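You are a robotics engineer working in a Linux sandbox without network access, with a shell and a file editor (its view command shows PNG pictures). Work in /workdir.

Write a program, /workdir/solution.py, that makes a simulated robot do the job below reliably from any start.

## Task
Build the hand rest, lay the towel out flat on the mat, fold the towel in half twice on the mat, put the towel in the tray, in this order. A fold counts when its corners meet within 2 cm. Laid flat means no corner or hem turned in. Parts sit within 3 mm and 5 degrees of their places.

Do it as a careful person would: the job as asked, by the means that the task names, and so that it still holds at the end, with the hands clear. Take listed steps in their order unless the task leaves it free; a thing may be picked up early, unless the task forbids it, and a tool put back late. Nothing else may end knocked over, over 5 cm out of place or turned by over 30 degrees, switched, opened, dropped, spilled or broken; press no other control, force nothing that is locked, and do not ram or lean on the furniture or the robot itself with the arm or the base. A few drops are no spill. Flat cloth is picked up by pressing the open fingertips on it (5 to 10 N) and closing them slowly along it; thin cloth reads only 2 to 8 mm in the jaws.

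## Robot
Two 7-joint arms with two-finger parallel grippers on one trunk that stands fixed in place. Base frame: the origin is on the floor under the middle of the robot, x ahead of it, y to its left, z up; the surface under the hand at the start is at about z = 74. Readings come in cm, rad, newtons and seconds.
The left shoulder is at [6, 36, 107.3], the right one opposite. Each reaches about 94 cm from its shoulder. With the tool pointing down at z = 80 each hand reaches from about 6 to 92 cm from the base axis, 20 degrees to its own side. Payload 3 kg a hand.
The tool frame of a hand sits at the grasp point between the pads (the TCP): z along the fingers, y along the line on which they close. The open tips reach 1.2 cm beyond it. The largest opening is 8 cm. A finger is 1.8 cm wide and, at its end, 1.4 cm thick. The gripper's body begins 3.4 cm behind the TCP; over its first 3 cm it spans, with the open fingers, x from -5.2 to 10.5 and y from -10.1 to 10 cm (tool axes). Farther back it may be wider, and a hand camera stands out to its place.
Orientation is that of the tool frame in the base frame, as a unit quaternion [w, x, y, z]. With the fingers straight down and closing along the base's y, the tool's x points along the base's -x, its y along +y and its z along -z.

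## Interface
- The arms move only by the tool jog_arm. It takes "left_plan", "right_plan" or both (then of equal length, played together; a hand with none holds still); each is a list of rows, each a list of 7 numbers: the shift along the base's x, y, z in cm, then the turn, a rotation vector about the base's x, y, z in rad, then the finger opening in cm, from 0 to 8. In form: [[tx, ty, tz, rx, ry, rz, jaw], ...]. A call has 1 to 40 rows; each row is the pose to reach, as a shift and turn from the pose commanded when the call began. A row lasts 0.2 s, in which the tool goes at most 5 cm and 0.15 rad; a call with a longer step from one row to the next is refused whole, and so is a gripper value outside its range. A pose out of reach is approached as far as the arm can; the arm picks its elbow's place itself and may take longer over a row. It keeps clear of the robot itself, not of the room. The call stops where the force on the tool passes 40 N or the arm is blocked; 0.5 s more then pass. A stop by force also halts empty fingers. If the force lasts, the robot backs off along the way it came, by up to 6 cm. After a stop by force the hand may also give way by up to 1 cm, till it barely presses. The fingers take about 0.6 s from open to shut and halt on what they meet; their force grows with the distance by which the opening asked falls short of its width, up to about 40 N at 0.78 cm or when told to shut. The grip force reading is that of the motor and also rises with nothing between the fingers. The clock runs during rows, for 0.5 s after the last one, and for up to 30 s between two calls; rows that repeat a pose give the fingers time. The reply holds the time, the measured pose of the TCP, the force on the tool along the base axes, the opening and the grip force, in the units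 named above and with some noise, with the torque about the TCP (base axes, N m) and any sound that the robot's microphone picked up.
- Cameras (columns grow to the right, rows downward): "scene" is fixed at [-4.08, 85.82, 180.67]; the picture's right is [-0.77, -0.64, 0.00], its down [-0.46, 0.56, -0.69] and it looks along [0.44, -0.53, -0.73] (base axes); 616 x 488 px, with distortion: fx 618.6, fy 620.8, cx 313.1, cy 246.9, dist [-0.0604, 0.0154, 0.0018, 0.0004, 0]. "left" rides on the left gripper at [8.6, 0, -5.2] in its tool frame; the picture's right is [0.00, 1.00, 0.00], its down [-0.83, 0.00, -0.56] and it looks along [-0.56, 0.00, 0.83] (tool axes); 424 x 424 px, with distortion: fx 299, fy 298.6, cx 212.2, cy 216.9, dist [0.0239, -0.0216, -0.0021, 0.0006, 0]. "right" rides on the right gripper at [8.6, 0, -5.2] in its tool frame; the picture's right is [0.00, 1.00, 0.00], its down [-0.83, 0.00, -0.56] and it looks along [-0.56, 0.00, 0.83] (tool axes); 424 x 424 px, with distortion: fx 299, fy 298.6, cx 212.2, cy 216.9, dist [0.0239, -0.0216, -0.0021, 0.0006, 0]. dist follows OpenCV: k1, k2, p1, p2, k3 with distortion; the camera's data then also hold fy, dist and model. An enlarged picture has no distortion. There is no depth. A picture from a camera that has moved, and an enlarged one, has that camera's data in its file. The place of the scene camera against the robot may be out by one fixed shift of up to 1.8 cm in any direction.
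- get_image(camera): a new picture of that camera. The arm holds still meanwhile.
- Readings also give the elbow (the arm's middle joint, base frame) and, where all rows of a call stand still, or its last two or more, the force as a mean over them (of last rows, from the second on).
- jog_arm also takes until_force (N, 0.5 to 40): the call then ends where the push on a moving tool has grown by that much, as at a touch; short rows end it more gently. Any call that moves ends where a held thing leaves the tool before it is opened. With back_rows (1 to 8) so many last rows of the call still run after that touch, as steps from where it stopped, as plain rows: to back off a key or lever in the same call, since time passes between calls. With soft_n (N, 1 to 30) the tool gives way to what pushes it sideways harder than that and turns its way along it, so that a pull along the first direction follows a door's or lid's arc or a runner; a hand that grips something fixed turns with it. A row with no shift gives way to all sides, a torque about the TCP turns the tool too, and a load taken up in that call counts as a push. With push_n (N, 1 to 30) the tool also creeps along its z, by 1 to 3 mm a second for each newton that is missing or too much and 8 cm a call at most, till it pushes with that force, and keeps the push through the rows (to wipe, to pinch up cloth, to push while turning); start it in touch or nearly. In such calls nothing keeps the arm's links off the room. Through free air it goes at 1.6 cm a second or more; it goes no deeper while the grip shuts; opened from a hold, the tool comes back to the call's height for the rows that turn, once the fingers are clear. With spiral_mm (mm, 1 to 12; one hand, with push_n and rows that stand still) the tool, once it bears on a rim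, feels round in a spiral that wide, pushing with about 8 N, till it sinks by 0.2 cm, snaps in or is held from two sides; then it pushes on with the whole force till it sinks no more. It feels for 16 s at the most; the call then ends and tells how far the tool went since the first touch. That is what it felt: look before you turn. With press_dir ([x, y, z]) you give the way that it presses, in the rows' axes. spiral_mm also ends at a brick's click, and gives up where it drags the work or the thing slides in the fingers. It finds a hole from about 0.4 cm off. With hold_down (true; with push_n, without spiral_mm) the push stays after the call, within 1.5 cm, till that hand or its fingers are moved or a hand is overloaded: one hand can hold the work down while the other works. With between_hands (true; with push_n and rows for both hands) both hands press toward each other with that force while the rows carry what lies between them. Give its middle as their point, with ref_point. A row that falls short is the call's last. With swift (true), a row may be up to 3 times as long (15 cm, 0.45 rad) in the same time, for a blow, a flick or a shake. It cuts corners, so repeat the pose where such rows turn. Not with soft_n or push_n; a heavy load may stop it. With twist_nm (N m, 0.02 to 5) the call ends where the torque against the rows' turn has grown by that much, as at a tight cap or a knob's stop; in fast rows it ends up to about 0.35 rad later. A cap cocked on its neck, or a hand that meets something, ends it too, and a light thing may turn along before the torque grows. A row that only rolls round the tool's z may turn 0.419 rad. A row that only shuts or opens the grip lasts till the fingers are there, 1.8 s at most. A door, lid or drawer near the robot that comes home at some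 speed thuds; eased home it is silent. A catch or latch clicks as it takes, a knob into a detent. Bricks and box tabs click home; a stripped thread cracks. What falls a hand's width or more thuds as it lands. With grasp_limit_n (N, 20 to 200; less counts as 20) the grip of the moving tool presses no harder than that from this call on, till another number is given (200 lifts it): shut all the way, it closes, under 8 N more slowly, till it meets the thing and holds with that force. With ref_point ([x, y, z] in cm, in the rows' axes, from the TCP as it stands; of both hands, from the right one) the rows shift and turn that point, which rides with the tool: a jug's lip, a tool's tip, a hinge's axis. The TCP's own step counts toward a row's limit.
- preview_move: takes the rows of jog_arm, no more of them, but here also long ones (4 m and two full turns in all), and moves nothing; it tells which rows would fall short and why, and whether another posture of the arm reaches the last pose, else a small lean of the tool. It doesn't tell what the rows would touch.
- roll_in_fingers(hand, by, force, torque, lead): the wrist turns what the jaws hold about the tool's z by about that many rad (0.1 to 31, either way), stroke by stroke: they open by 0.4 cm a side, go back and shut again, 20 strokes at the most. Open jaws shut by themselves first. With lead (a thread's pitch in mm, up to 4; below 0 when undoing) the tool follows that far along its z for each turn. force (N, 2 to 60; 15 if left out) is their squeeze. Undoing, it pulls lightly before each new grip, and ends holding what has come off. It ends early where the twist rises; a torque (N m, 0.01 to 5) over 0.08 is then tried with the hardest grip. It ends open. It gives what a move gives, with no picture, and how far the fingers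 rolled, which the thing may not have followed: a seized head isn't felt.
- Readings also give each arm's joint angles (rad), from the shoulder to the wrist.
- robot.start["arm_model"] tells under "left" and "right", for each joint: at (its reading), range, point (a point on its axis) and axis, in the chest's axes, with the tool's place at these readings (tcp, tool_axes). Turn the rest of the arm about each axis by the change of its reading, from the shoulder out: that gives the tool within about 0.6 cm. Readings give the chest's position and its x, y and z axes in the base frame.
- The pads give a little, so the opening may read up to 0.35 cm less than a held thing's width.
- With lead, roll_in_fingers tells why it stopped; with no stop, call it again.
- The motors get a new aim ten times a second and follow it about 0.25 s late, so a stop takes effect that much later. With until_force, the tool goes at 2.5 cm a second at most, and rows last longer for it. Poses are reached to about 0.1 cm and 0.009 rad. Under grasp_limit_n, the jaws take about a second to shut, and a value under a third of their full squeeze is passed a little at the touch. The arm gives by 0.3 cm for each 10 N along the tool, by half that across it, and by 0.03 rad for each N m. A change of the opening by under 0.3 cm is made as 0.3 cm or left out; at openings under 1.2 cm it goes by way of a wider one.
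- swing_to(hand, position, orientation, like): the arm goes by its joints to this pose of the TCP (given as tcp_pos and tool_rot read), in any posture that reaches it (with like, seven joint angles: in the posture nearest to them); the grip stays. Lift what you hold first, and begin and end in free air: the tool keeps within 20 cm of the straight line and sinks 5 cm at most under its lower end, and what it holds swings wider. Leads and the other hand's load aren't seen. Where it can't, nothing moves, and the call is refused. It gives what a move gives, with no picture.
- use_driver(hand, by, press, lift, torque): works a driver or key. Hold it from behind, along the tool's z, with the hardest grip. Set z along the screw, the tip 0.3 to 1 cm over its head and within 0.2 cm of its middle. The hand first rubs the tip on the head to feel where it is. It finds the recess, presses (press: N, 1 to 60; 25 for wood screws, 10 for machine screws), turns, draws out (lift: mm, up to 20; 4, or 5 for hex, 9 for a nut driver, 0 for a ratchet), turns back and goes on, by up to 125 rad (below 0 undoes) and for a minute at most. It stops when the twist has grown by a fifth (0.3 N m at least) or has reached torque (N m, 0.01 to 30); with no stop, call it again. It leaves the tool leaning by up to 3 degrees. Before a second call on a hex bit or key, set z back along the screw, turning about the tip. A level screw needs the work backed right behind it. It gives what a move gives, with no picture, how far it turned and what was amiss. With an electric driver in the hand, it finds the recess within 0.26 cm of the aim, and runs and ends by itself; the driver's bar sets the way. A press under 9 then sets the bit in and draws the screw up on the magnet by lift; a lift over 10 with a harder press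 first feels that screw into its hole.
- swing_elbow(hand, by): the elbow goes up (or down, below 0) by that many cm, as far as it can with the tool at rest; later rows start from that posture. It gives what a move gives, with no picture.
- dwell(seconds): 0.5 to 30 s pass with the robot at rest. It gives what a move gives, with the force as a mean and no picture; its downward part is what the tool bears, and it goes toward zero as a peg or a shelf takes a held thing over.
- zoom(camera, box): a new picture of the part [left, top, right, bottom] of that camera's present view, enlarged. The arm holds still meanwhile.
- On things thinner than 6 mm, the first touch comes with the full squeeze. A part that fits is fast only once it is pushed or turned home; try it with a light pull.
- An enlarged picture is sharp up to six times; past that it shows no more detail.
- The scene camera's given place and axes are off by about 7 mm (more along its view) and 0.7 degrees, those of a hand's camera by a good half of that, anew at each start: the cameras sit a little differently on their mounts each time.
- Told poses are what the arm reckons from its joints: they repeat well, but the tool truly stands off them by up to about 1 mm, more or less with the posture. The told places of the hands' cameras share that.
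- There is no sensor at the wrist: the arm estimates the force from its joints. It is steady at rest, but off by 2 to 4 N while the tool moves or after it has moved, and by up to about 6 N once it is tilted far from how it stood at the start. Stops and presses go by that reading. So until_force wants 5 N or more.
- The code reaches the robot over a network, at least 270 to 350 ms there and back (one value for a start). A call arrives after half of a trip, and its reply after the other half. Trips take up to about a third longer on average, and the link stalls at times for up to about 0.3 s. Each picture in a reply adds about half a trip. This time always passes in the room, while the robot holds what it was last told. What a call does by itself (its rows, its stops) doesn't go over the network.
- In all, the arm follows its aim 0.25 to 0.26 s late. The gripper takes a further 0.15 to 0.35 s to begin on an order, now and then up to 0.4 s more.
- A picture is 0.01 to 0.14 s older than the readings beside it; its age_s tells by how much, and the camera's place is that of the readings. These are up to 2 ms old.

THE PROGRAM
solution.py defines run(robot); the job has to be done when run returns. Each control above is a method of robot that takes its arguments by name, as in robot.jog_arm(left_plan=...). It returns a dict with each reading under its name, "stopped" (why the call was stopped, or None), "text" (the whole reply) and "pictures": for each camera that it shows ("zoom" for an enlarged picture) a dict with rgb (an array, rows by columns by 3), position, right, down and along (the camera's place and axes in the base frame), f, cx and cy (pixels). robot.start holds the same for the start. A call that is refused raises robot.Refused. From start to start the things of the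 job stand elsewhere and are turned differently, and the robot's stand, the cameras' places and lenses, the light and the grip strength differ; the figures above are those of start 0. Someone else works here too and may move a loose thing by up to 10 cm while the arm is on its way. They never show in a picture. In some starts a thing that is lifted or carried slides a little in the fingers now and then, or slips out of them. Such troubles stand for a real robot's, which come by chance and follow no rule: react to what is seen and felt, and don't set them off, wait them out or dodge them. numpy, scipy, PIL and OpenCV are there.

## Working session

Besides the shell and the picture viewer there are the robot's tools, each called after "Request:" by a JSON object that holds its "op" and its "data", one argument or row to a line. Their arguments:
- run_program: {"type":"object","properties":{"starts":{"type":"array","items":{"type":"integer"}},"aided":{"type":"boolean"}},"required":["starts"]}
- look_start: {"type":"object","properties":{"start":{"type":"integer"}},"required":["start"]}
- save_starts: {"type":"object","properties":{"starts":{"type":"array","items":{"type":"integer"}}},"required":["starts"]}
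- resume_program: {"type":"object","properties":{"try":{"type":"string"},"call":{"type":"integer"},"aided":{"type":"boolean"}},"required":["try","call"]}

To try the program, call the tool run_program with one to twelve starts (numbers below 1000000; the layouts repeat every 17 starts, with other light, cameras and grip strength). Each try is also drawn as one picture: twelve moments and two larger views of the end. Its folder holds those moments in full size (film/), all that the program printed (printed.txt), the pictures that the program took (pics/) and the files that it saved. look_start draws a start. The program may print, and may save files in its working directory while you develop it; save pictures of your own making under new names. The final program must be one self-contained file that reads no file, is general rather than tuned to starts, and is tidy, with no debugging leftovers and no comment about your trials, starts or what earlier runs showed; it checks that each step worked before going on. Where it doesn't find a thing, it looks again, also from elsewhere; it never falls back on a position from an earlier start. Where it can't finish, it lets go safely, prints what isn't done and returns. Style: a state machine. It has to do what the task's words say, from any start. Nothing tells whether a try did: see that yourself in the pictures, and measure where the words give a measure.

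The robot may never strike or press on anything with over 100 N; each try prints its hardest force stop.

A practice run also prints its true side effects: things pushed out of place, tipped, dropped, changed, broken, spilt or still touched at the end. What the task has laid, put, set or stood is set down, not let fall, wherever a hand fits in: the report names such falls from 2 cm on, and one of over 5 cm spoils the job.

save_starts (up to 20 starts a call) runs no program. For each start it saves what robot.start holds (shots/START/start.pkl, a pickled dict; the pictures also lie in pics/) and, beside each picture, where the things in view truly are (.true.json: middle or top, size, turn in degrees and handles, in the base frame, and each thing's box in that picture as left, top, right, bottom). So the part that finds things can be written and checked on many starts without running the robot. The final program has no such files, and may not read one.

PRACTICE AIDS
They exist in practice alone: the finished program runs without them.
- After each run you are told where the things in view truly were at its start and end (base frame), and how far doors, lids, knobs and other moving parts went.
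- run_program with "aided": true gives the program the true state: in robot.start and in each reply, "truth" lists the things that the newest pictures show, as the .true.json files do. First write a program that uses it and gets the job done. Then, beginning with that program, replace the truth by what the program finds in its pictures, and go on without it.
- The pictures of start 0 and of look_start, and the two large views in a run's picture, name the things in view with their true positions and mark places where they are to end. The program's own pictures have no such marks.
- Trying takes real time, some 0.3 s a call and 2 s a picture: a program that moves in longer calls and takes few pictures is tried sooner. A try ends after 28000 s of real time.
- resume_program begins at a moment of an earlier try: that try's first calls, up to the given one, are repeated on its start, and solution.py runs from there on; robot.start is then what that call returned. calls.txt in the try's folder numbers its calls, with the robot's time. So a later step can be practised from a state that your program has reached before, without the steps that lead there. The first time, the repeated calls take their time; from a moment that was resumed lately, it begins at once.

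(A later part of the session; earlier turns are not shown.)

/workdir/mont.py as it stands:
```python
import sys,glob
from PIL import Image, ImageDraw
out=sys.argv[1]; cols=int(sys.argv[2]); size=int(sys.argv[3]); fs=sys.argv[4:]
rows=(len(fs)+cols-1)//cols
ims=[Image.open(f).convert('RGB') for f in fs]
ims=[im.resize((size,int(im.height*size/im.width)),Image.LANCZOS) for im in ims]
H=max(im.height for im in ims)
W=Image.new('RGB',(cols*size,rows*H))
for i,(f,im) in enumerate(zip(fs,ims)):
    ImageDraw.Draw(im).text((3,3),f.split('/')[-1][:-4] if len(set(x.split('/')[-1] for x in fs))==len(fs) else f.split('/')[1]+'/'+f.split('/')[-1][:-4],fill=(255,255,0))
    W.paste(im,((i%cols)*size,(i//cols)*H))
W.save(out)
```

```bash
cd /workdir; cp final_v6.py solution.py; python3 -m py_compile solution.py
```

```text
(no output)
```

Request:
{"op": "run_program", "data": {
  "starts": [184,185,186,187,188,189,190,191,192,193,194,195]
}}

```text
start 184: the program ran to its end; ended at 971 s after 428 calls; force stops 2, the hardest at 40 N; side effects: none; picture: runs/067_start184/film.png
truly, at the start (base frame, cm): hand rest foot middle [65.0, 38.8, 75.4], turned -96.0 degrees; hand rest leg middle [36.7, 30.8, 77.1], turned -120.0 degrees; hand rest leg middle [38.2, 41.3, 77.1], turned 100.0 degrees; hand rest cradle middle [45.7, 38.9, 75.3], turned -91.0 degrees; hand rest cushion middle [54.7, 38.4, 75.5], turned -83.0 degrees; towel middle [73.6, -16.5, 76.3], its own corners [[68.1, -25.5, 74.3], [74.7, -14.6, 74.3], [67.5, -2.7, 76.5], [87.3, -14.3, 74.3]], 35% lying open; mat top [53.5, 7.4, 74.2], turned 90.0 degrees; tray top [50.5, -24.0, 74.4], turned -90.0 degrees; tray middle [50.5, -24.0, 75.1], turned -90.0 degrees; hand rest leaflet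 middle [88.5, 19.6, 87.3], turned -77.0 degrees
truly, at the end (base frame, cm): hand rest foot middle [62.4, 45.3, 75.4], turned -162.0 degrees; hand rest leg middle [56.0, 43.2, 78.5], turned 176.0 degrees; hand rest leg middle [68.9, 47.4, 78.5], turned 38.0 degrees; hand rest cradle middle [62.4, 45.3, 81.7], turned -161.0 degrees; hand rest cushion middle [62.3, 45.3, 83.7], turned -161.0 degrees; towel middle [50.2, -23.6, 75.7], its own corners [[42.9, -16.4, 75.8], [42.9, -17.6, 77.3], [43.0, -16.8, 74.7], [43.1, -16.4, 75.3]], 26% lying open; mat top [53.5, 7.4, 74.2], turned 90.0 degrees; tray top [50.5, -24.0, 74.4], turned -90.0 degrees
truly, parts that move: light switch rocker turns from -7 (shut) to 7 (open) degrees: 7 at the start, 7 to 7 on the way, 7 at the end
Looking again: stopped in row 10 (left hand): the held thing left the tool; the commanded pose is now the measured one
The job is done.

start 185: the program ran to its end; ended at 1035 s after 463 calls; force stops 0; side effects: none; picture: runs/067_start185/film.png
truly, at the start (base frame, cm): hand rest foot middle [67.9, 23.3, 75.4], turned 106.0 degrees; hand rest leg middle [36.8, 31.6, 77.1], turned 30.0 degrees; hand rest cradle middle [46.2, 23.4, 75.3], turned -90.0 degrees; hand rest cushion middle [55.6, 25.2, 75.5], turned -96.0 degrees; towel middle [76.0, -32.6, 76.0], its own corners [[67.4, -39.6, 74.7], [75.1, -30.2, 74.2], [70.7, -27.9, 76.7], [87.9, -38.5, 74.6]], 32% lying open; mat top [53.5, -7.6, 74.2], turned 90.0 degrees; tray top [48.1, -38.3, 74.4], turned -95.0 degrees; tray middle [48.1, -38.3, 75.1], turned -95.0 degrees; hand rest leaflet middle [92.1, 9.2, 87.3], turned -91.0 degrees
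truly, at the end (base frame, cm): hand rest foot middle [62.6, 30.3, 75.4], turned 18.0 degrees; hand rest cradle middle [62.6, 30.3, 81.7], turned -161.0 degrees; hand rest cushion middle [62.7, 30.3, 83.7], turned -161.0 degrees; towel middle [47.9, -37.8, 75.6], its own corners [[41.8, -30.1, 75.2], [41.2, -30.0, 75.8], [41.3, -31.0, 76.4], [41.6, -30.3, 74.7]], 26% lying open; mat top [53.5, -7.6, 74.2], turned 90.0 degrees; tray top [48.1, -38.3, 74.4], turned -95.0 degrees; tray middle [48.1, -38.3, 75.1], turned -95.0 degrees
Looking again: stopped in row 8 (left hand): the held thing left the tool; the commanded pose is now the measured one
Looking again: the pinch did not take the edge
Looking again: the pinch did not take the corner
The job is done.

start 186: the program ran to its end; ended at 932 s after 418 calls; force stops 0; side effects: none; picture: runs/067_start186/film.png
truly, at the start (base frame, cm): hand rest foot middle [64.5, 29.4, 75.4], turned -96.0 degrees; hand rest leg middle [38.1, 37.1, 77.1], turned 139.0 degrees; hand rest leg middle [37.5, 21.2, 77.1], turned -6.0 degrees; hand rest cradle middle [46.2, 27.9, 75.3], turned -89.0 degrees; hand rest cushion middle [53.8, 30.0, 75.5], turned -89.0 degrees; towel middle [72.3, -34.1, 75.9], its own corners [[63.5, -42.5, 75.8], [69.9, -32.2, 74.3], [64.6, -22.2, 75.2], [88.1, -36.9, 74.5]], 40% lying open; mat top [53.5, -2.6, 74.2], turned 90.0 degrees; tray top [46.3, -34.0, 74.4], turned -91.0 degrees; tray middle [46.3, -34.0, 75.1], turned -91.0 degrees; hand rest leaflet middle [85.2, 18.4, 87.3], turned -95.0 degrees
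truly, at the end (base frame, cm): hand rest foot middle [62.6, 35.4, 75.4], turned -162.0 degrees; hand rest leg middle [56.1, 33.2, 78.5], turned -69.0 degrees; hand rest cradle middle [62.7, 35.4, 81.7], turned -162.0 degrees; hand rest cushion middle [62.7, 35.4, 83.7], turned -162.0 degrees; towel middle [46.2, -34.2, 75.7], its own corners [[39.8, -26.7, 75.2], [39.5, -27.1, 74.7], [39.0, -27.8, 76.7], [39.2, -26.6, 75.6]], 27% lying open; mat top [53.5, -2.6, 74.2], turned 90.0 degrees; tray top [46.3, -34.0, 74.4], turned -91.0 degrees; tray middle [46.3, -34.0, 75.1], turned -91.0 degrees
truly, parts that move: light switch rocker turns from -7 (shut) to 7 (open) degrees: 7 at the start, 7 to 7 on the way, 7 at the end
Looking again: the cushion has been moved
The job is done.

start 187: the program ran to its end; ended at 1022 s after 464 calls; force stops 0; side effects: none; picture: runs/067_start187/film.png
truly, at the start (base frame, cm): hand rest foot middle [67.7, 39.2, 75.4], turned 112.0 degrees; hand rest leg middle [37.1, 35.9, 77.1], turned -129.0 degrees; hand rest leg middle [49.1, 50.5, 77.1], turned -24.0 degrees; hand rest cradle middle [46.1, 36.1, 75.3], turned 99.0 degrees; hand rest cushion middle [55.4, 37.7, 75.5], turned -90.0 degrees; towel middle [73.8, -25.1, 76.2], its own corners [[65.0, -31.0, 74.7], [72.4, -21.8, 74.3], [71.6, -10.2, 75.7], [85.7, -30.1, 74.8]], 34% lying open; mat top [53.5, 7.4, 74.2], turned 90.0 degrees; tray top [45.8, -25.0, 74.4], turned -93.0 degrees; tray middle [45.8, -25.0, 75.1], turned -93.0 degrees
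truly, at the end (base frame, cm): hand rest foot middle [62.4, 45.3, 75.4], turned 19.0 degrees; hand rest leg middle [68.9, 47.5, 78.5], turned 141.0 degrees; hand rest leg middle [56.0, 43.1, 78.5], turned -116.0 degrees; hand rest cradle middle [62.4, 45.3, 81.7], turned 19.0 degrees; hand rest cushion middle [62.4, 45.2, 83.7], turned 19.0 degrees; towel middle [46.1, -25.5, 75.7], its own corners [[39.6, -17.7, 76.0], [40.0, -18.3, 75.4], [39.8, -18.4, 74.7], [39.3, -18.5, 77.0]], 26% lying open; mat top [53.5, 7.4, 74.2], turned 90.0 degrees; tray top [45.8, -25.0, 74.4], turned -93.0 degrees
truly, parts that move: light switch rocker turns from -7 (shut) to 7 (open) degrees: 7 at the start, 7 to 7 on the way, 7 at the end; door lever turns from 0 (shut) to 40 (open) degrees: -0 at the start, -0 to -0 on the way, -0 at the end
Looking again: stopped in row 22 (left hand): the held thing left the tool; the commanded pose is now the measured one
Looking again: the pinch did not take the corner
The job is done.

start 188: the program ran to its end; ended at 1193 s after 499 calls; force stops 0; side effects: none; picture: runs/067_start188/film.png
truly, at the start (base frame, cm): hand rest foot middle [64.4, 28.5, 75.4], turned -90.0 degrees; hand rest leg middle [37.5, 34.6, 77.1], turned 75.0 degrees; hand rest leg middle [37.3, 18.7, 77.1], turned -68.0 degrees; hand rest cradle middle [47.0, 28.7, 75.3], turned -93.0 degrees; hand rest cushion middle [55.8, 29.7, 75.5], turned -85.0 degrees; towel middle [77.6, -28.8, 76.1], its own corners [[70.6, -37.5, 76.2], [75.8, -26.9, 74.2], [70.7, -23.9, 74.8], [82.7, -33.2, 77.6]], 27% lying open; mat top [53.5, -2.6, 74.2], turned 90.0 degrees; tray top [46.6, -34.2, 74.4], turned -91.0 degrees; tray middle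 [46.6, -34.2, 75.1], turned -91.0 degrees; hand rest leaflet middle [85.3, 11.0, 87.3], turned -76.0 degrees
truly, at the end (base frame, cm): hand rest foot middle [62.6, 35.5, 75.4], turned -161.0 degrees; hand rest leg middle [69.0, 37.8, 78.5], turned 16.0 degrees; hand rest leg middle [56.1, 33.3, 78.5], turned -130.0 degrees; hand rest cradle middle [62.6, 35.6, 81.7], turned -161.0 degrees; hand rest cushion middle [62.6, 35.7, 83.7], turned -161.0 degrees; towel middle [46.7, -33.9, 75.6], its own corners [[39.7, -27.0, 74.7], [40.2, -26.1, 75.4], [40.2, -25.9, 76.0], [40.2, -27.2, 77.2]], 26% lying open; mat top [53.5, -2.6, 74.2], turned 90.0 degrees; tray top [46.6, -34.2, 74.4], turned -91.0 degrees; tray middle [46.6, -34.2, 75.1], turned -91.0 degrees
truly, parts that move: light switch rocker turns from -7 (shut) to 7 (open) degrees: 7 at the start, 7 to 7 on the way, 7 at the end
Looking again: the leg does not go into its place
Looking again: the pinch did not take the edge
The job is done.

start 189: the program ran to its end; ended at 1029 s after 432 calls; force stops 1, the hardest at 40 N; side effects: none; picture: runs/067_start189/film.png
truly, at the start (base frame, cm): hand rest foot middle [59.9, 25.0, 75.4], turned -85.0 degrees; hand rest leg middle [29.7, 30.0, 77.1], turned -113.0 degrees; hand rest leg middle [32.2, 13.2, 77.1], turned -89.0 degrees; hand rest cradle middle [39.5, 26.4, 75.3], turned 110.0 degrees; hand rest cushion middle [51.1, 25.8, 75.5], turned -90.0 degrees; towel middle [69.5, -41.5, 76.1], its own corners [[63.6, -51.1, 77.2], [67.3, -39.6, 74.3], [63.7, -37.3, 74.5], [76.0, -46.3, 77.4]], 27% lying open; mat top [48.5, -7.6, 74.2], turned 90.0 degrees; tray middle [41.7, -38.3, 75.1], turned -96.0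 degrees; hand rest leaflet middle [79.3, 1.2, 87.3], turned -86.0 degrees
truly, at the end (base frame, cm): hand rest foot middle [57.4, 30.5, 75.4], turned -162.0 degrees; hand rest leg middle [63.8, 32.7, 78.5], turned 172.0 degrees; hand rest leg middle [50.9, 28.3, 78.5], turned -164.0 degrees; hand rest cradle middle [57.3, 30.5, 81.7], turned 19.0 degrees; hand rest cushion middle [57.3, 30.5, 83.7], turned -161.0 degrees; towel middle [41.5, -38.0, 75.6], its own corners [[35.4, -30.1, 75.2], [34.9, -30.3, 75.6], [34.5, -31.3, 76.7], [34.9, -30.7, 74.7]], 26% lying open; mat top [48.5, -7.6, 74.2], turned 90.0 degrees; tray top [41.7, -38.3, 74.4], turned -96.0 degrees; tray middle [41.7, -38.3, 75.1], turned -96.0 degrees
Looking again: the right arm falls short
The job is done.

start 190: the program ran to its end; ended at 931 s after 404 calls; force stops 1, the hardest at 40 N; side effects: none; picture: runs/067_start190/film.png
truly, at the start (base frame, cm): hand rest foot middle [66.9, 39.7, 75.4], turned 82.0 degrees; hand rest leg middle [38.4, 39.9, 77.1], turned -93.0 degrees; hand rest leg middle [36.8, 35.4, 77.1], turned -175.0 degrees; hand rest cradle middle [45.4, 37.9, 75.3], turned -96.0 degrees; hand rest cushion middle [56.2, 36.3, 75.5], turned -92.0 degrees; towel middle [66.9, -26.7, 76.4], its own corners [[60.0, -35.4, 74.3], [61.4, -26.7, 75.2], [66.8, -13.1, 74.9], [80.4, -33.0, 74.3]], 36% lying open; mat top [53.5, 7.4, 74.2], turned 90.0 degrees; tray top [50.4, -22.8, 74.4], turned -89.0 degrees; tray middle [50.4, -22.8, 75.1], turned -89.0 degrees
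truly, at the end (base frame, cm): hand rest foot middle [62.5, 45.4, 75.4], turned 18.0 degrees; hand rest cradle middle [62.4, 45.4, 81.7], turned -161.0 degrees; hand rest cushion middle [62.3, 45.4, 83.7], turned -161.0 degrees; towel middle [50.1, -23.4, 75.6], its own corners [[43.1, -16.2, 75.2], [42.7, -16.2, 75.8], [43.0, -17.5, 76.7], [43.2, -16.8, 74.7]], 27% lying open; mat top [53.5, 7.4, 74.2], turned 90.0 degrees; tray top [50.4, -22.8, 74.4], turned -89.0 degrees
truly, parts that move: light switch rocker turns from -7 (shut) to 7 (open) degrees: 7 at the start, 7 to 7 on the way, 7 at the end; door lever turns from 0 (shut) to 40 (open) degrees: -0 at the start, -0 to -0 on the way, -0 at the end
Looking again: stopped in row 10 (left hand): the held thing left the tool; the commanded pose is now the measured one
The job is done.

start 191: the program ran to its end; ended at 1459 s after 645 calls; force stops 1, the hardest at 40 N; side effects: none; picture: runs/067_start191/film.png
truly, at the start (base frame, cm): hand rest foot middle [71.9, 32.4, 75.5], turned 71.0 degrees; hand rest leg middle [38.8, 27.4, 77.1], turned -44.0 degrees; hand rest leg middle [36.8, 38.9, 77.1], turned 43.0 degrees; hand rest cradle middle [46.2, 37.3, 75.3], turned -87.0 degrees; hand rest cushion middle [57.7, 40.3, 75.5], turned -70.0 degrees; towel middle [68.0, -17.7, 76.0], its own corners [[58.9, -26.4, 75.1], [66.2, -15.4, 74.3], [60.0, -7.9, 74.7], [83.4, -20.2, 74.3]], 35% lying open; mat top [53.5, 7.4, 74.2], turned 90.0 degrees; tray middle [45.4, -25.1, 75.1], turned -88.0 degrees
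truly, at the end (base frame, cm): hand rest foot middle [62.8, 44.9, 75.4], turned 15.0 degrees; hand rest leg middle [69.4, 46.6, 78.5], turned -85.0 degrees; hand rest leg middle [56.2, 43.1, 78.5], turned -17.0 degrees; hand rest cradle middle [62.8, 44.8, 81.7], turned -165.0 degrees; hand rest cushion middle [62.9, 44.8, 83.7], turned -165.0 degrees; towel middle [45.3, -25.1, 75.6], its own corners [[38.5, -18.0, 75.4], [37.9, -17.8, 75.9], [38.1, -18.9, 76.6], [38.1, -18.4, 74.7]], 27% lying open; mat top [53.5, 7.4, 74.2], turned 90.0 degrees; tray top [45.4, -25.1, 74.4], turned -88.0 degrees
truly, parts that move: light switch rocker turns from -7 (shut) to 7 (open) degrees: 7 at the start, 7 to 7 on the way, 7 at the end
Looking again: the cradle has been moved
Looking again: stopped in row 6 (left hand): the held thing left the tool; the commanded pose is now the measured one
Looking again: the right arm falls short
The job is done.

start 192: the program ran to its end; ended at 1141 s after 504 calls; force stops 0; side effects: none; picture: runs/067_start192/film.png
truly, at the start (base frame, cm): hand rest foot middle [64.3, 38.1, 75.4], turned 89.0 degrees; hand rest leg middle [40.8, 46.3, 77.1], turned -41.0 degrees; hand rest leg middle [34.9, 48.2, 77.1], turned 3.0 degrees; hand rest cradle middle [44.1, 31.7, 75.4], turned 111.0 degrees; hand rest cushion middle [55.1, 40.6, 75.5], turned -87.0 degrees; towel middle [74.0, -23.3, 75.8], its own corners [[65.6, -32.3, 77.4], [71.8, -21.5, 74.2], [67.5, -9.2, 74.6], [88.3, -25.0, 74.6]], 40% lying open; mat top [53.5, 7.4, 74.2], turned 90.0 degrees; tray top [49.7, -24.4, 74.4], turned -94.0 degrees; tray middle [49.7, -24.4, 75.1], turned -94.0 degrees
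truly, at the end (base frame, cm): hand rest foot middle [62.5, 45.3, 75.4], turned 19.0 degrees; hand rest leg middle [56.0, 43.1, 78.5], turned -109.0 degrees; hand rest leg middle [68.9, 47.5, 78.5], turned -63.0 degrees; hand rest cradle middle [62.5, 45.3, 81.7], turned 19.0 degrees; hand rest cushion middle [62.6, 45.3, 83.7], turned -160.0 degrees; towel middle [49.7, -24.4, 75.6], its own corners [[43.7, -16.5, 75.3], [43.3, -16.8, 74.8], [43.5, -17.2, 76.7], [43.5, -16.3, 75.8]], 27% lying open; mat top [53.5, 7.4, 74.2], turned 90.0 degrees; tray top [49.7, -24.4, 74.4], turned -94.0 degrees
truly, parts that move: light switch rocker turns from -7 (shut) to 7 (open) degrees: 7 at the start, 7 to 7 on the way, 7 at the end
The job is done.

start 193: the program ran to its end; ended at 1439 s after 624 calls; force stops 2, the hardest at 40 N; side effects: none; picture: runs/067_start193/film.png
truly, at the start (base frame, cm): hand rest foot middle [61.9, 20.2, 75.4], turned -89.0 degrees; hand rest leg middle [37.6, 24.8, 77.1], turned 108.0 degrees; hand rest leg middle [40.6, 30.2, 77.1], turned 66.0 degrees; hand rest cradle middle [38.3, 9.4, 75.4], turned -86.0 degrees; hand rest cushion middle [52.6, 17.2, 75.5], turned 82.0 degrees; towel middle [72.7, -38.1, 76.0], its own corners [[64.7, -46.0, 75.2], [69.9, -35.7, 74.3], [66.3, -35.2, 74.6], [85.2, -36.6, 74.3]], 29% lying open; tray top [47.4, -43.9, 74.4], turned -94.0 degrees; tray middle [47.4, -43.9, 75.1], turned -94.0 degrees; hand rest leaflet middle [82.2, 5.9, 87.3], turned -75.0 degrees
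truly, at the end (base frame, cm): hand rest foot middle [57.3, 25.3, 75.4], turned -161.0 degrees; hand rest leg middle [63.8, 27.5, 78.5], turned 35.0 degrees; hand rest leg middle [50.9, 23.1, 78.5], turned -21.0 degrees; hand rest cradle middle [57.3, 25.3, 81.7], turned -160.0 degrees; hand rest cushion middle [57.3, 25.3, 83.7], turned 20.0 degrees; towel middle [47.1, -43.6, 75.6], its own corners [[40.2, -36.1, 76.0], [40.5, -36.3, 75.4], [40.6, -36.3, 74.7], [40.1, -37.2, 76.5]], 26% lying open; mat top [48.5, -12.6, 74.2], turned 90.0 degrees; tray top [47.4, -43.9, 74.4], turned -94.0 degrees; tray middle [47.4, -43.9, 75.1], turned -94.0 degrees
Looking again: the fingers found nothing to press on
The job is done.

start 194: the program ran to its end; ended at 1024 s after 444 calls; force stops 0; side effects: none; picture: runs/067_start194/film.png
truly, at the start (base frame, cm): hand rest foot middle [65.0, 22.9, 75.4], turned -90.0 degrees; hand rest leg middle [38.2, 21.7, 77.1], turned 93.0 degrees; hand rest leg middle [72.5, 13.1, 77.1], turned 106.0 degrees; hand rest cradle middle [47.1, 25.0, 75.3], turned -104.0 degrees; hand rest cushion middle [56.3, 23.1, 75.5], turned 89.0 degrees; towel middle [71.0, -41.3, 76.0], its own corners [[62.2, -46.8, 74.3], [69.4, -38.7, 74.2], [68.0, -26.6, 74.4], [84.1, -46.3, 74.5]], 37% lying open; mat top [53.5, -7.6, 74.2], turned 90.0 degrees; tray top [45.7, -39.0, 74.4], turned -92.0 degrees; tray middle [45.7, -39.0, 75.1], turned -92.0 degrees
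truly, at the end (base frame, cm): hand rest foot middle [62.6, 30.3, 75.4], turned -162.0 degrees; hand rest leg middle [56.2, 28.2, 78.5], turned 22.0 degrees; hand rest leg middle [69.1, 32.5, 78.5], turned 35.0 degrees; hand rest cradle middle [62.7, 30.4, 81.7], turned -161.0 degrees; hand rest cushion middle [62.8, 30.3, 83.7], turned 19.0 degrees; towel middle [45.8, -38.7, 75.6], its own corners [[39.2, -31.8, 76.7], [39.4, -31.2, 74.8], [39.7, -30.9, 75.3], [39.2, -30.8, 75.7]], 26% lying open; mat top [53.5, -7.6, 74.2], turned 90.0 degrees; tray top [45.7, -39.0, 74.4], turned -92.0 degrees; tray middle [45.7, -39.0, 75.1], turned -92.0 degrees
truly, parts that move: light switch rocker turns from -7 (shut) to 7 (open) degrees: 7 at the start, 7 to 7 on the way, 7 at the end
Looking again: stopped in row 7 (left hand): the held thing left the tool; the commanded pose is now the measured one
Looking again: the pinch did not take the corner
Looking again: the pinch did not take the corner
The job is done.

start 195: the program ran to its end; ended at 1393 s after 618 calls; force stops 1, the hardest at 40 N; side effects: none; picture: runs/067_start195/film.png
truly, at the start (base frame, cm): hand rest foot middle [62.8, 21.6, 75.4], turned -95.0 degrees; hand rest leg middle [33.7, 13.6, 77.1], turned 62.0 degrees; hand rest leg middle [32.9, 29.4, 77.1], turned 78.0 degrees; hand rest cradle middle [40.6, 22.9, 75.3], turned -94.0 degrees; hand rest cushion middle [50.4, 21.3, 75.5], turned -99.0 degrees; towel middle [63.9, -34.4, 75.8], its own corners [[55.4, -47.8, 74.3], [61.5, -32.7, 74.2], [56.8, -19.7, 74.5], [77.2, -37.4, 74.3]], 45% lying open; mat top [48.5, -7.6, 74.2], turned 90.0 degrees; tray top [43.0, -40.1, 74.4], turned -92.0 degrees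; tray middle [43.0, -40.1, 75.1], turned -92.0 degrees; hand rest leaflet middle [82.1, 5.1, 87.3], turned -96.0 degrees
truly, at the end (base frame, cm): hand rest foot middle [57.1, 30.4, 75.4], turned -162.0 degrees; hand rest leg middle [63.6, 32.6, 78.5], turned 12.0 degrees; hand rest cradle middle [57.1, 30.5, 81.7], turned -162.0 degrees; hand rest cushion middle [57.1, 30.5, 83.7], turned -162.0 degrees; towel middle [42.9, -40.6, 75.6], its own corners [[36.6, -33.0, 75.3], [36.3, -33.4, 74.8], [36.0, -33.8, 76.7], [36.2, -32.9, 75.8]], 26% lying open; mat top [48.5, -7.6, 74.2], turned 90.0 degrees; tray top [43.0, -40.1, 74.4], turned -92.0 degrees; tray middle [43.0, -40.1, 75.1], turned -92.0 degrees
Looking again: the cushion does not go into its place
Looking again: stopped in row 5 (right hand): the held thing left the tool; the commanded pose is now the measured one
Looking again: the pinch did not take the edge
Looking again: stopped in row 1 (left hand): the held thing left the tool; the commanded pose is now the measured one
The job is done.
```

```bash
cd /workdir; python3 - <<'P'
import numpy as np
C={160:[[38.8,-32.5,74.7],[38.8,-32.0,75.4],[39.2,-31.4,75.9],[38.9,-32.8,77.0]],
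184:[[42.9,-16.4,75.8],[42.9,-17.6,77.3],[43.0,-16.8,74.7],[43.1,-16.4,75.3]],
185:[[41.8,-30.1,75.2],[41.2,-30.0,75.8],[41.3,-31.0,76.4],[41.6,-30.3,74.7]],
186:[[39.8,-26.7,75.2],[39.5,-27.1,74.7],[39.0,-27.8,76.7],[39.2,-26.6,75.6]],
187:[[39.6,-17.7,76.0],[40.0,-18.3,75.4],[39.8,-18.4,74.7],[39.3,-18.5,77.0]],
188:[[39.7,-27.0,74.7],[40.2,-26.1,75.4],[40.2,-25.9,76.0],[40.2,-27.2,77.2]],
189:[[35.4,-30.1,75.2],[34.9,-30.3,75.6],[34.5,-31.3,76.7],[34.9,-30.7,74.7]],
190:[[43.1,-16.2,75.2],[42.7,-16.2,75.8],[43.0,-17.5,76.7],[43.2,-16.8,74.7]],
191:[[38.5,-18.0,75.4],[37.9,-17.8,75.9],[38.1,-18.9,76.6],[38.1,-18.4,74.7]],
192:[[43.7,-16.5,75.3],[43.3,-16.8,74.8],[43.5,-17.2,76.7],[43.5,-16.3,75.8]],
193:[[40.2,-36.1,76.0],[40.5,-36.3,75.4],[40.6,-36.3,74.7],[40.1,-37.2,76.5]],
194:[[39.2,-31.8,76.7],[39.4,-31.2,74.8],[39.7,-30.9,75.3],[39.2,-30.8,75.7]],
195:[[36.6,-33.0,75.3],[36.3,-33.4,74.8],[36.0,-33.8,76.7],[36.2,-32.9,75.8]]}
for k,c in C.items():
    c=np.array(c); d=c[:,None]-c[None]
    print(k,'plan %.1f  3D %.1f'%(np.linalg.norm(d[...,:2],axis=2).max(),np.linalg.norm(d,axis=2).max()))
P
python3 tmp/flatm.py 067 | cut -c1-90; cp tmp/a.png tmp/flat.png; cat tmp/flatm.py
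python3 - <<'P'
import glob
from PIL import Image,ImageDraw
M=Image.new('RGB',(1500,1000))
# the survey views just before the cradle is taken show both legs on their pegs
for r,s in enumerate((185,186,190,195)):
    d=f'runs/067_start{s}'
    calls=[l.split() for l in open(d+'/calls.txt') if l[0].isdigit()]
    ps=sorted(glob.glob(d+'/pics/*left.png'),key=lambda p:int(p.split('/')[-1].split('_')[0]))
    print(s,len(ps),[p.split('/')[-1][:-9] for p in ps][5:75])
P
```

```text
160 plan 1.4  3D 2.3
184 plan 1.2  3D 2.7
185 plan 1.0  3D 1.9
186 plan 1.4  3D 2.2
187 plan 0.9  3D 2.4
188 plan 1.3  3D 2.6
189 plan 1.5  3D 2.1
190 plan 1.3  3D 2.1
191 plan 1.1  3D 2.0
192 plan 0.9  3D 2.0
193 plan 1.1  3D 2.1
194 plan 1.0  3D 2.0
195 plan 1.0  3D 2.0
runs/067_start184 374_right.png area 898 [29.5 29.5 29.6 29.4] 404_right.png
runs/067_start185 414_right.png area 885 [29.4 28.9 29.2 29.2] 443_right.png
runs/067_start186 357_right.png area 862 [28.8 28.8 29.  28.7] 393_right.png
runs/067_start187 415_right.png area 843 [28.2 28.3 29.1 29.1] 446_right.png
runs/067_start188 438_right.png area 851 [28.9 28.  28.9 28.8] 483_right.png
runs/067_start189 367_right.png area 890 [29.4 29.8 29.4 29. ] 414_right.png
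runs/067_start190 360_right.png area 860 [29.  28.8 29.  28.4] 389_right.png
runs/067_start191 600_right.png area 885 [29.4 29.  29.2 29.5] 632_right.png
runs/067_start192 455_right.png area 869 [29.3 28.6 29.  29.5] 485_right.png
runs/067_start193 574_right.png area 899 [29.6 29.4 29.5 30.1] 612_right.png
runs/067_start194 391_right.png area 864 [29.2 28.7 29.1 29. ] 429_right.png
runs/067_start195 571_right.png area 870 [29.2 28.4 29.3 29.2] 605_right.png
import sys,glob,re,json,numpy as np,cv2
sys.path.insert(0,'/workdir')
import importlib.util
spec=importlib.util.spec_from_file_location('S','/workdir/final_v1.py'); S=importlib.util.module_from_spec(spec); sys.modules['S']=S; spec.loader.exec_module(S)
from PIL import Image
tiles=[]
for d in sorted(glob.glob(f'runs/{sys.argv[1]}_start*')):
    ps=sorted(glob.glob(d+'/pics/*_right.png'),key=lambda p:int(p.split('/')[-1].split('_')[0]))
    flat=half=None
    for p in ps[::-1]:
        j=json.load(open(p[:-3]+'json')); 
        if j['position'][2]<112 or j['along'][2]>-0.9: continue
        j['rgb']=np.array(Image.open(p).convert('RGB'))
        try: v=S.View(j); o=S.Outline(v,v.on_plane([212,216],74.6),40)
        except Exception as e: continue
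        if half is None and 400<o.area<520: half=p
        if o.area>800: flat=p; break
    print(d,flat.split('/')[-1],'area %.0f'%o.area,np.round(S.sides(o.quad()),1),half.split('/')[-1])
    tiles+=[Image.open(q).crop((50,40,374,364)).resize((260,260),Image.LANCZOS) for q in (flat,half)]
M=Image.new('RGB',(260*6,260*((len(tiles)+5)//6)))
for k,i in enumerate(tiles): M.paste(i,(260*(k%6),260*(k//6)))
M.save('tmp/a.png')
185 63 ['015', '018', '020', '023', '025', '028', '030', '039', '050', '052', '055', '057', '060', '069', '084', '087', '089', '091', '094', '103', '116', '119', '121', '123', '126', '136', '149', '151', '153', '156', '158', '170', '182', '185', '187', '189', '191', '200', '216', '218', '220', '223', '225', '234', '250', '252', '254', '256', '258', '291', '293', '354', '390', '507', '509', '511', '513', '515']
186 62 ['014', '017', '019', '022', '024', '027', '029', '038', '050', '053', '055', '058', '060', '069', '081', '083', '085', '088', '090', '101', '115', '117', '120', '122', '124', '137', '151', '153', '156', '158', '160', '170', '186', '188', '190', '192', '194', '204', '211', '213', '215', '217', '219', '229', '244', '246', '248', '250', '252', '294', '296', '332', '458', '460', '462', '464', '466']
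190 62 ['016', '018', '021', '023', '026', '028', '031', '038', '049', '052', '054', '057', '059', '068', '080', '083', '085', '088', '090', '103', '113', '116', '118', '120', '123', '133', '146', '148', '151', '153', '155', '168', '179', '181', '183', '186', '188', '198', '213', '215', '217', '219', '221', '230', '244', '246', '248', '250', '252', '287', '289', '327', '447', '449', '451', '453', '455']
195 68 ['014', '017', '019', '022', '024', '027', '029', '036', '048', '051', '053', '056', '058', '065', '077', '080', '082', '085', '087', '100', '113', '115', '117', '120', '122', '135', '150', '152', '154', '157', '159', '169', '183', '185', '187', '189', '191', '200', '222', '224', '226', '229', '231', '239', '253', '255', '257', '259', '261', '281', '314', '342', '372', '426', '516', '543', '545', '554', '669', '671', '673', '675', '677']
```

View /workdir/tmp/flat.png

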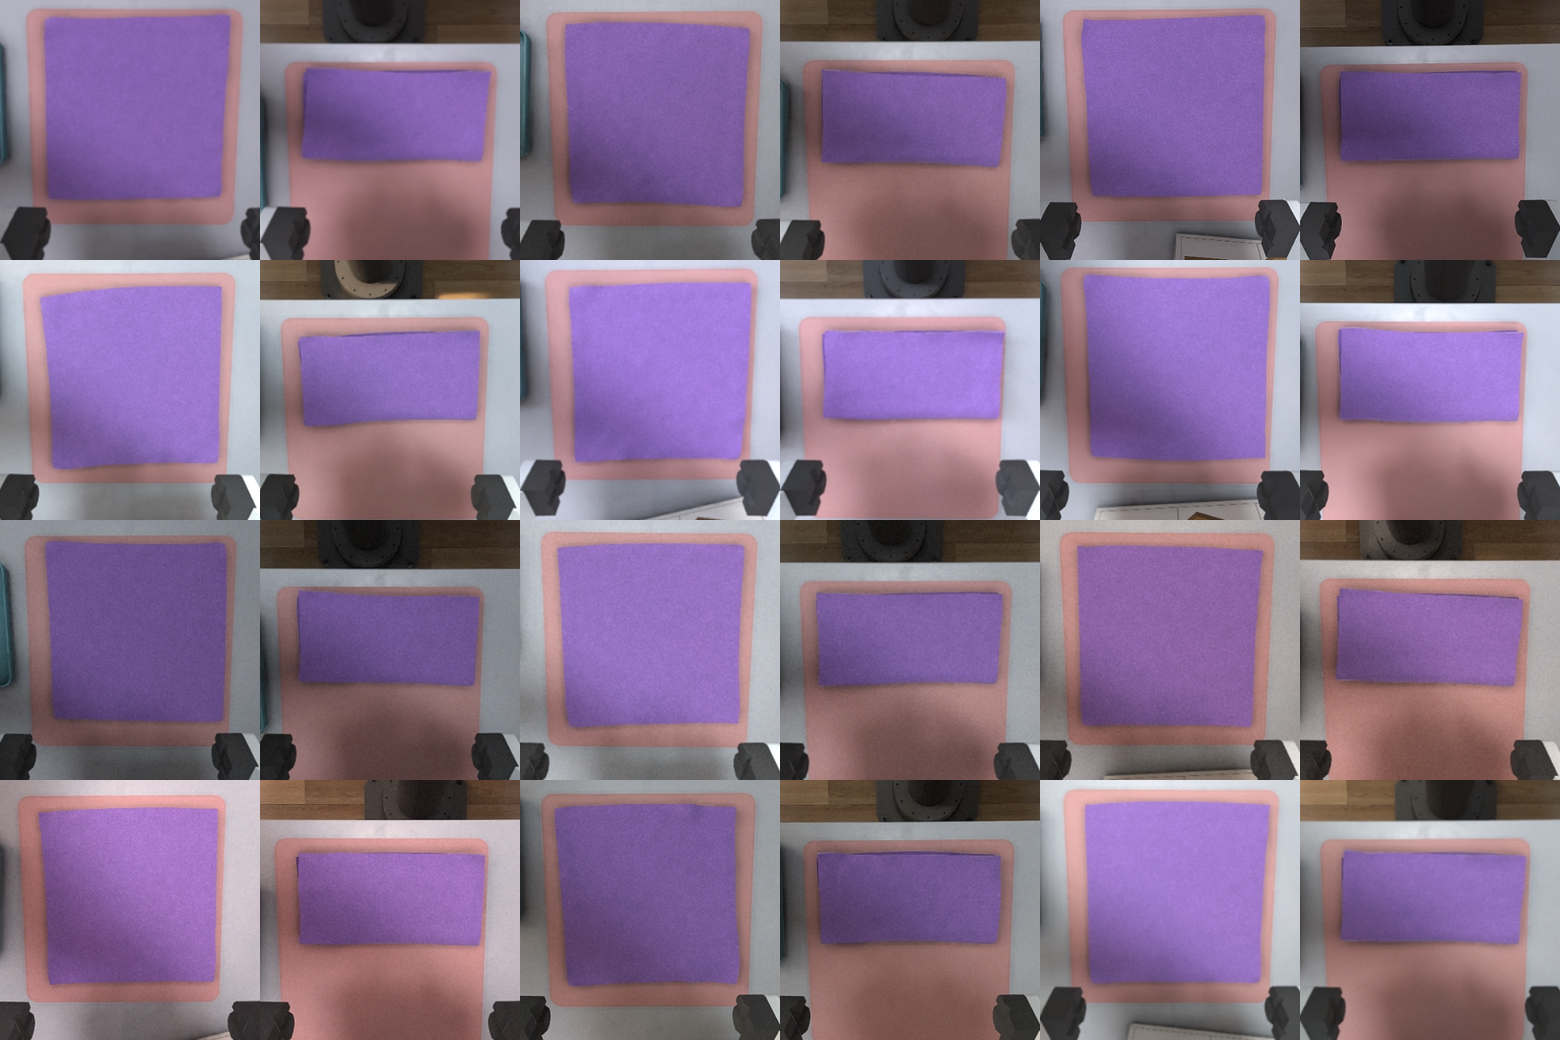

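```bash
cd /workdir; python3 mont.py tmp/a.png 4 340 runs/067_start185/pics/{185,189}_left.png runs/067_start186/pics/{153,158}_left.png runs/067_start190/pics/{181,186}_left.png runs/067_start195/pics/{152,157}_left.png; cmp solution.py final_v6.py && cmp solution.py runs/067_start195/solution.py && echo "solution.py is the file that ran"; cat runs/067_start*/printed.txt runs/064_start160/printed.txt | sed -E 's/row [0-9]+/row N/; s/; the commanded.*//' | sort | uniq -c | sort -rn
```

```text
solution.py is the file that ran
     13 The job is done.
      7 Looking again: stopped in row N (left hand): the held thing left the tool
      5 Looking again: the pinch did not take the corner
      3 Looking again: the pinch did not take the edge
      2 Looking again: the right arm falls short
      1 Looking again: the leg does not go into its place
      1 Looking again: the fingers found nothing to press on
      1 Looking again: the cushion has been moved
      1 Looking again: the cushion does not go into its place
      1 Looking again: the cradle has been moved
      1 Looking again: stopped in row N (right hand): the held thing left the tool
```

View /workdir/tmp/a.png

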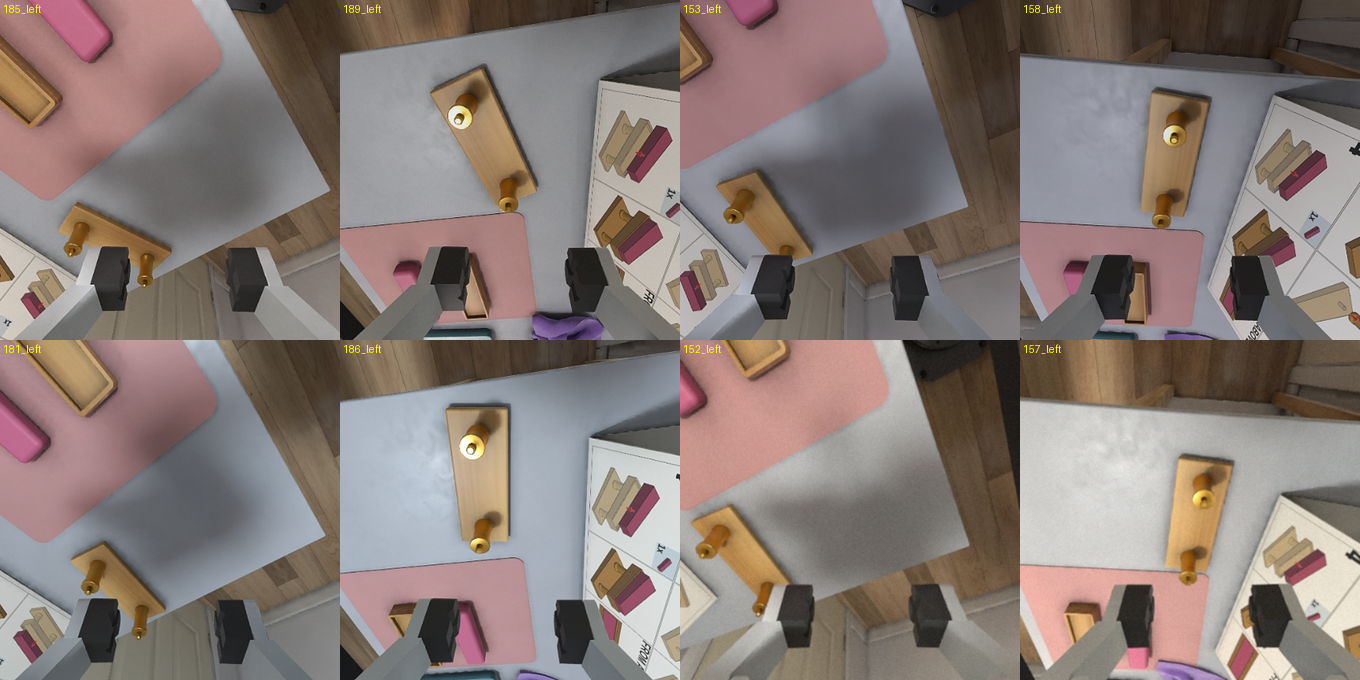

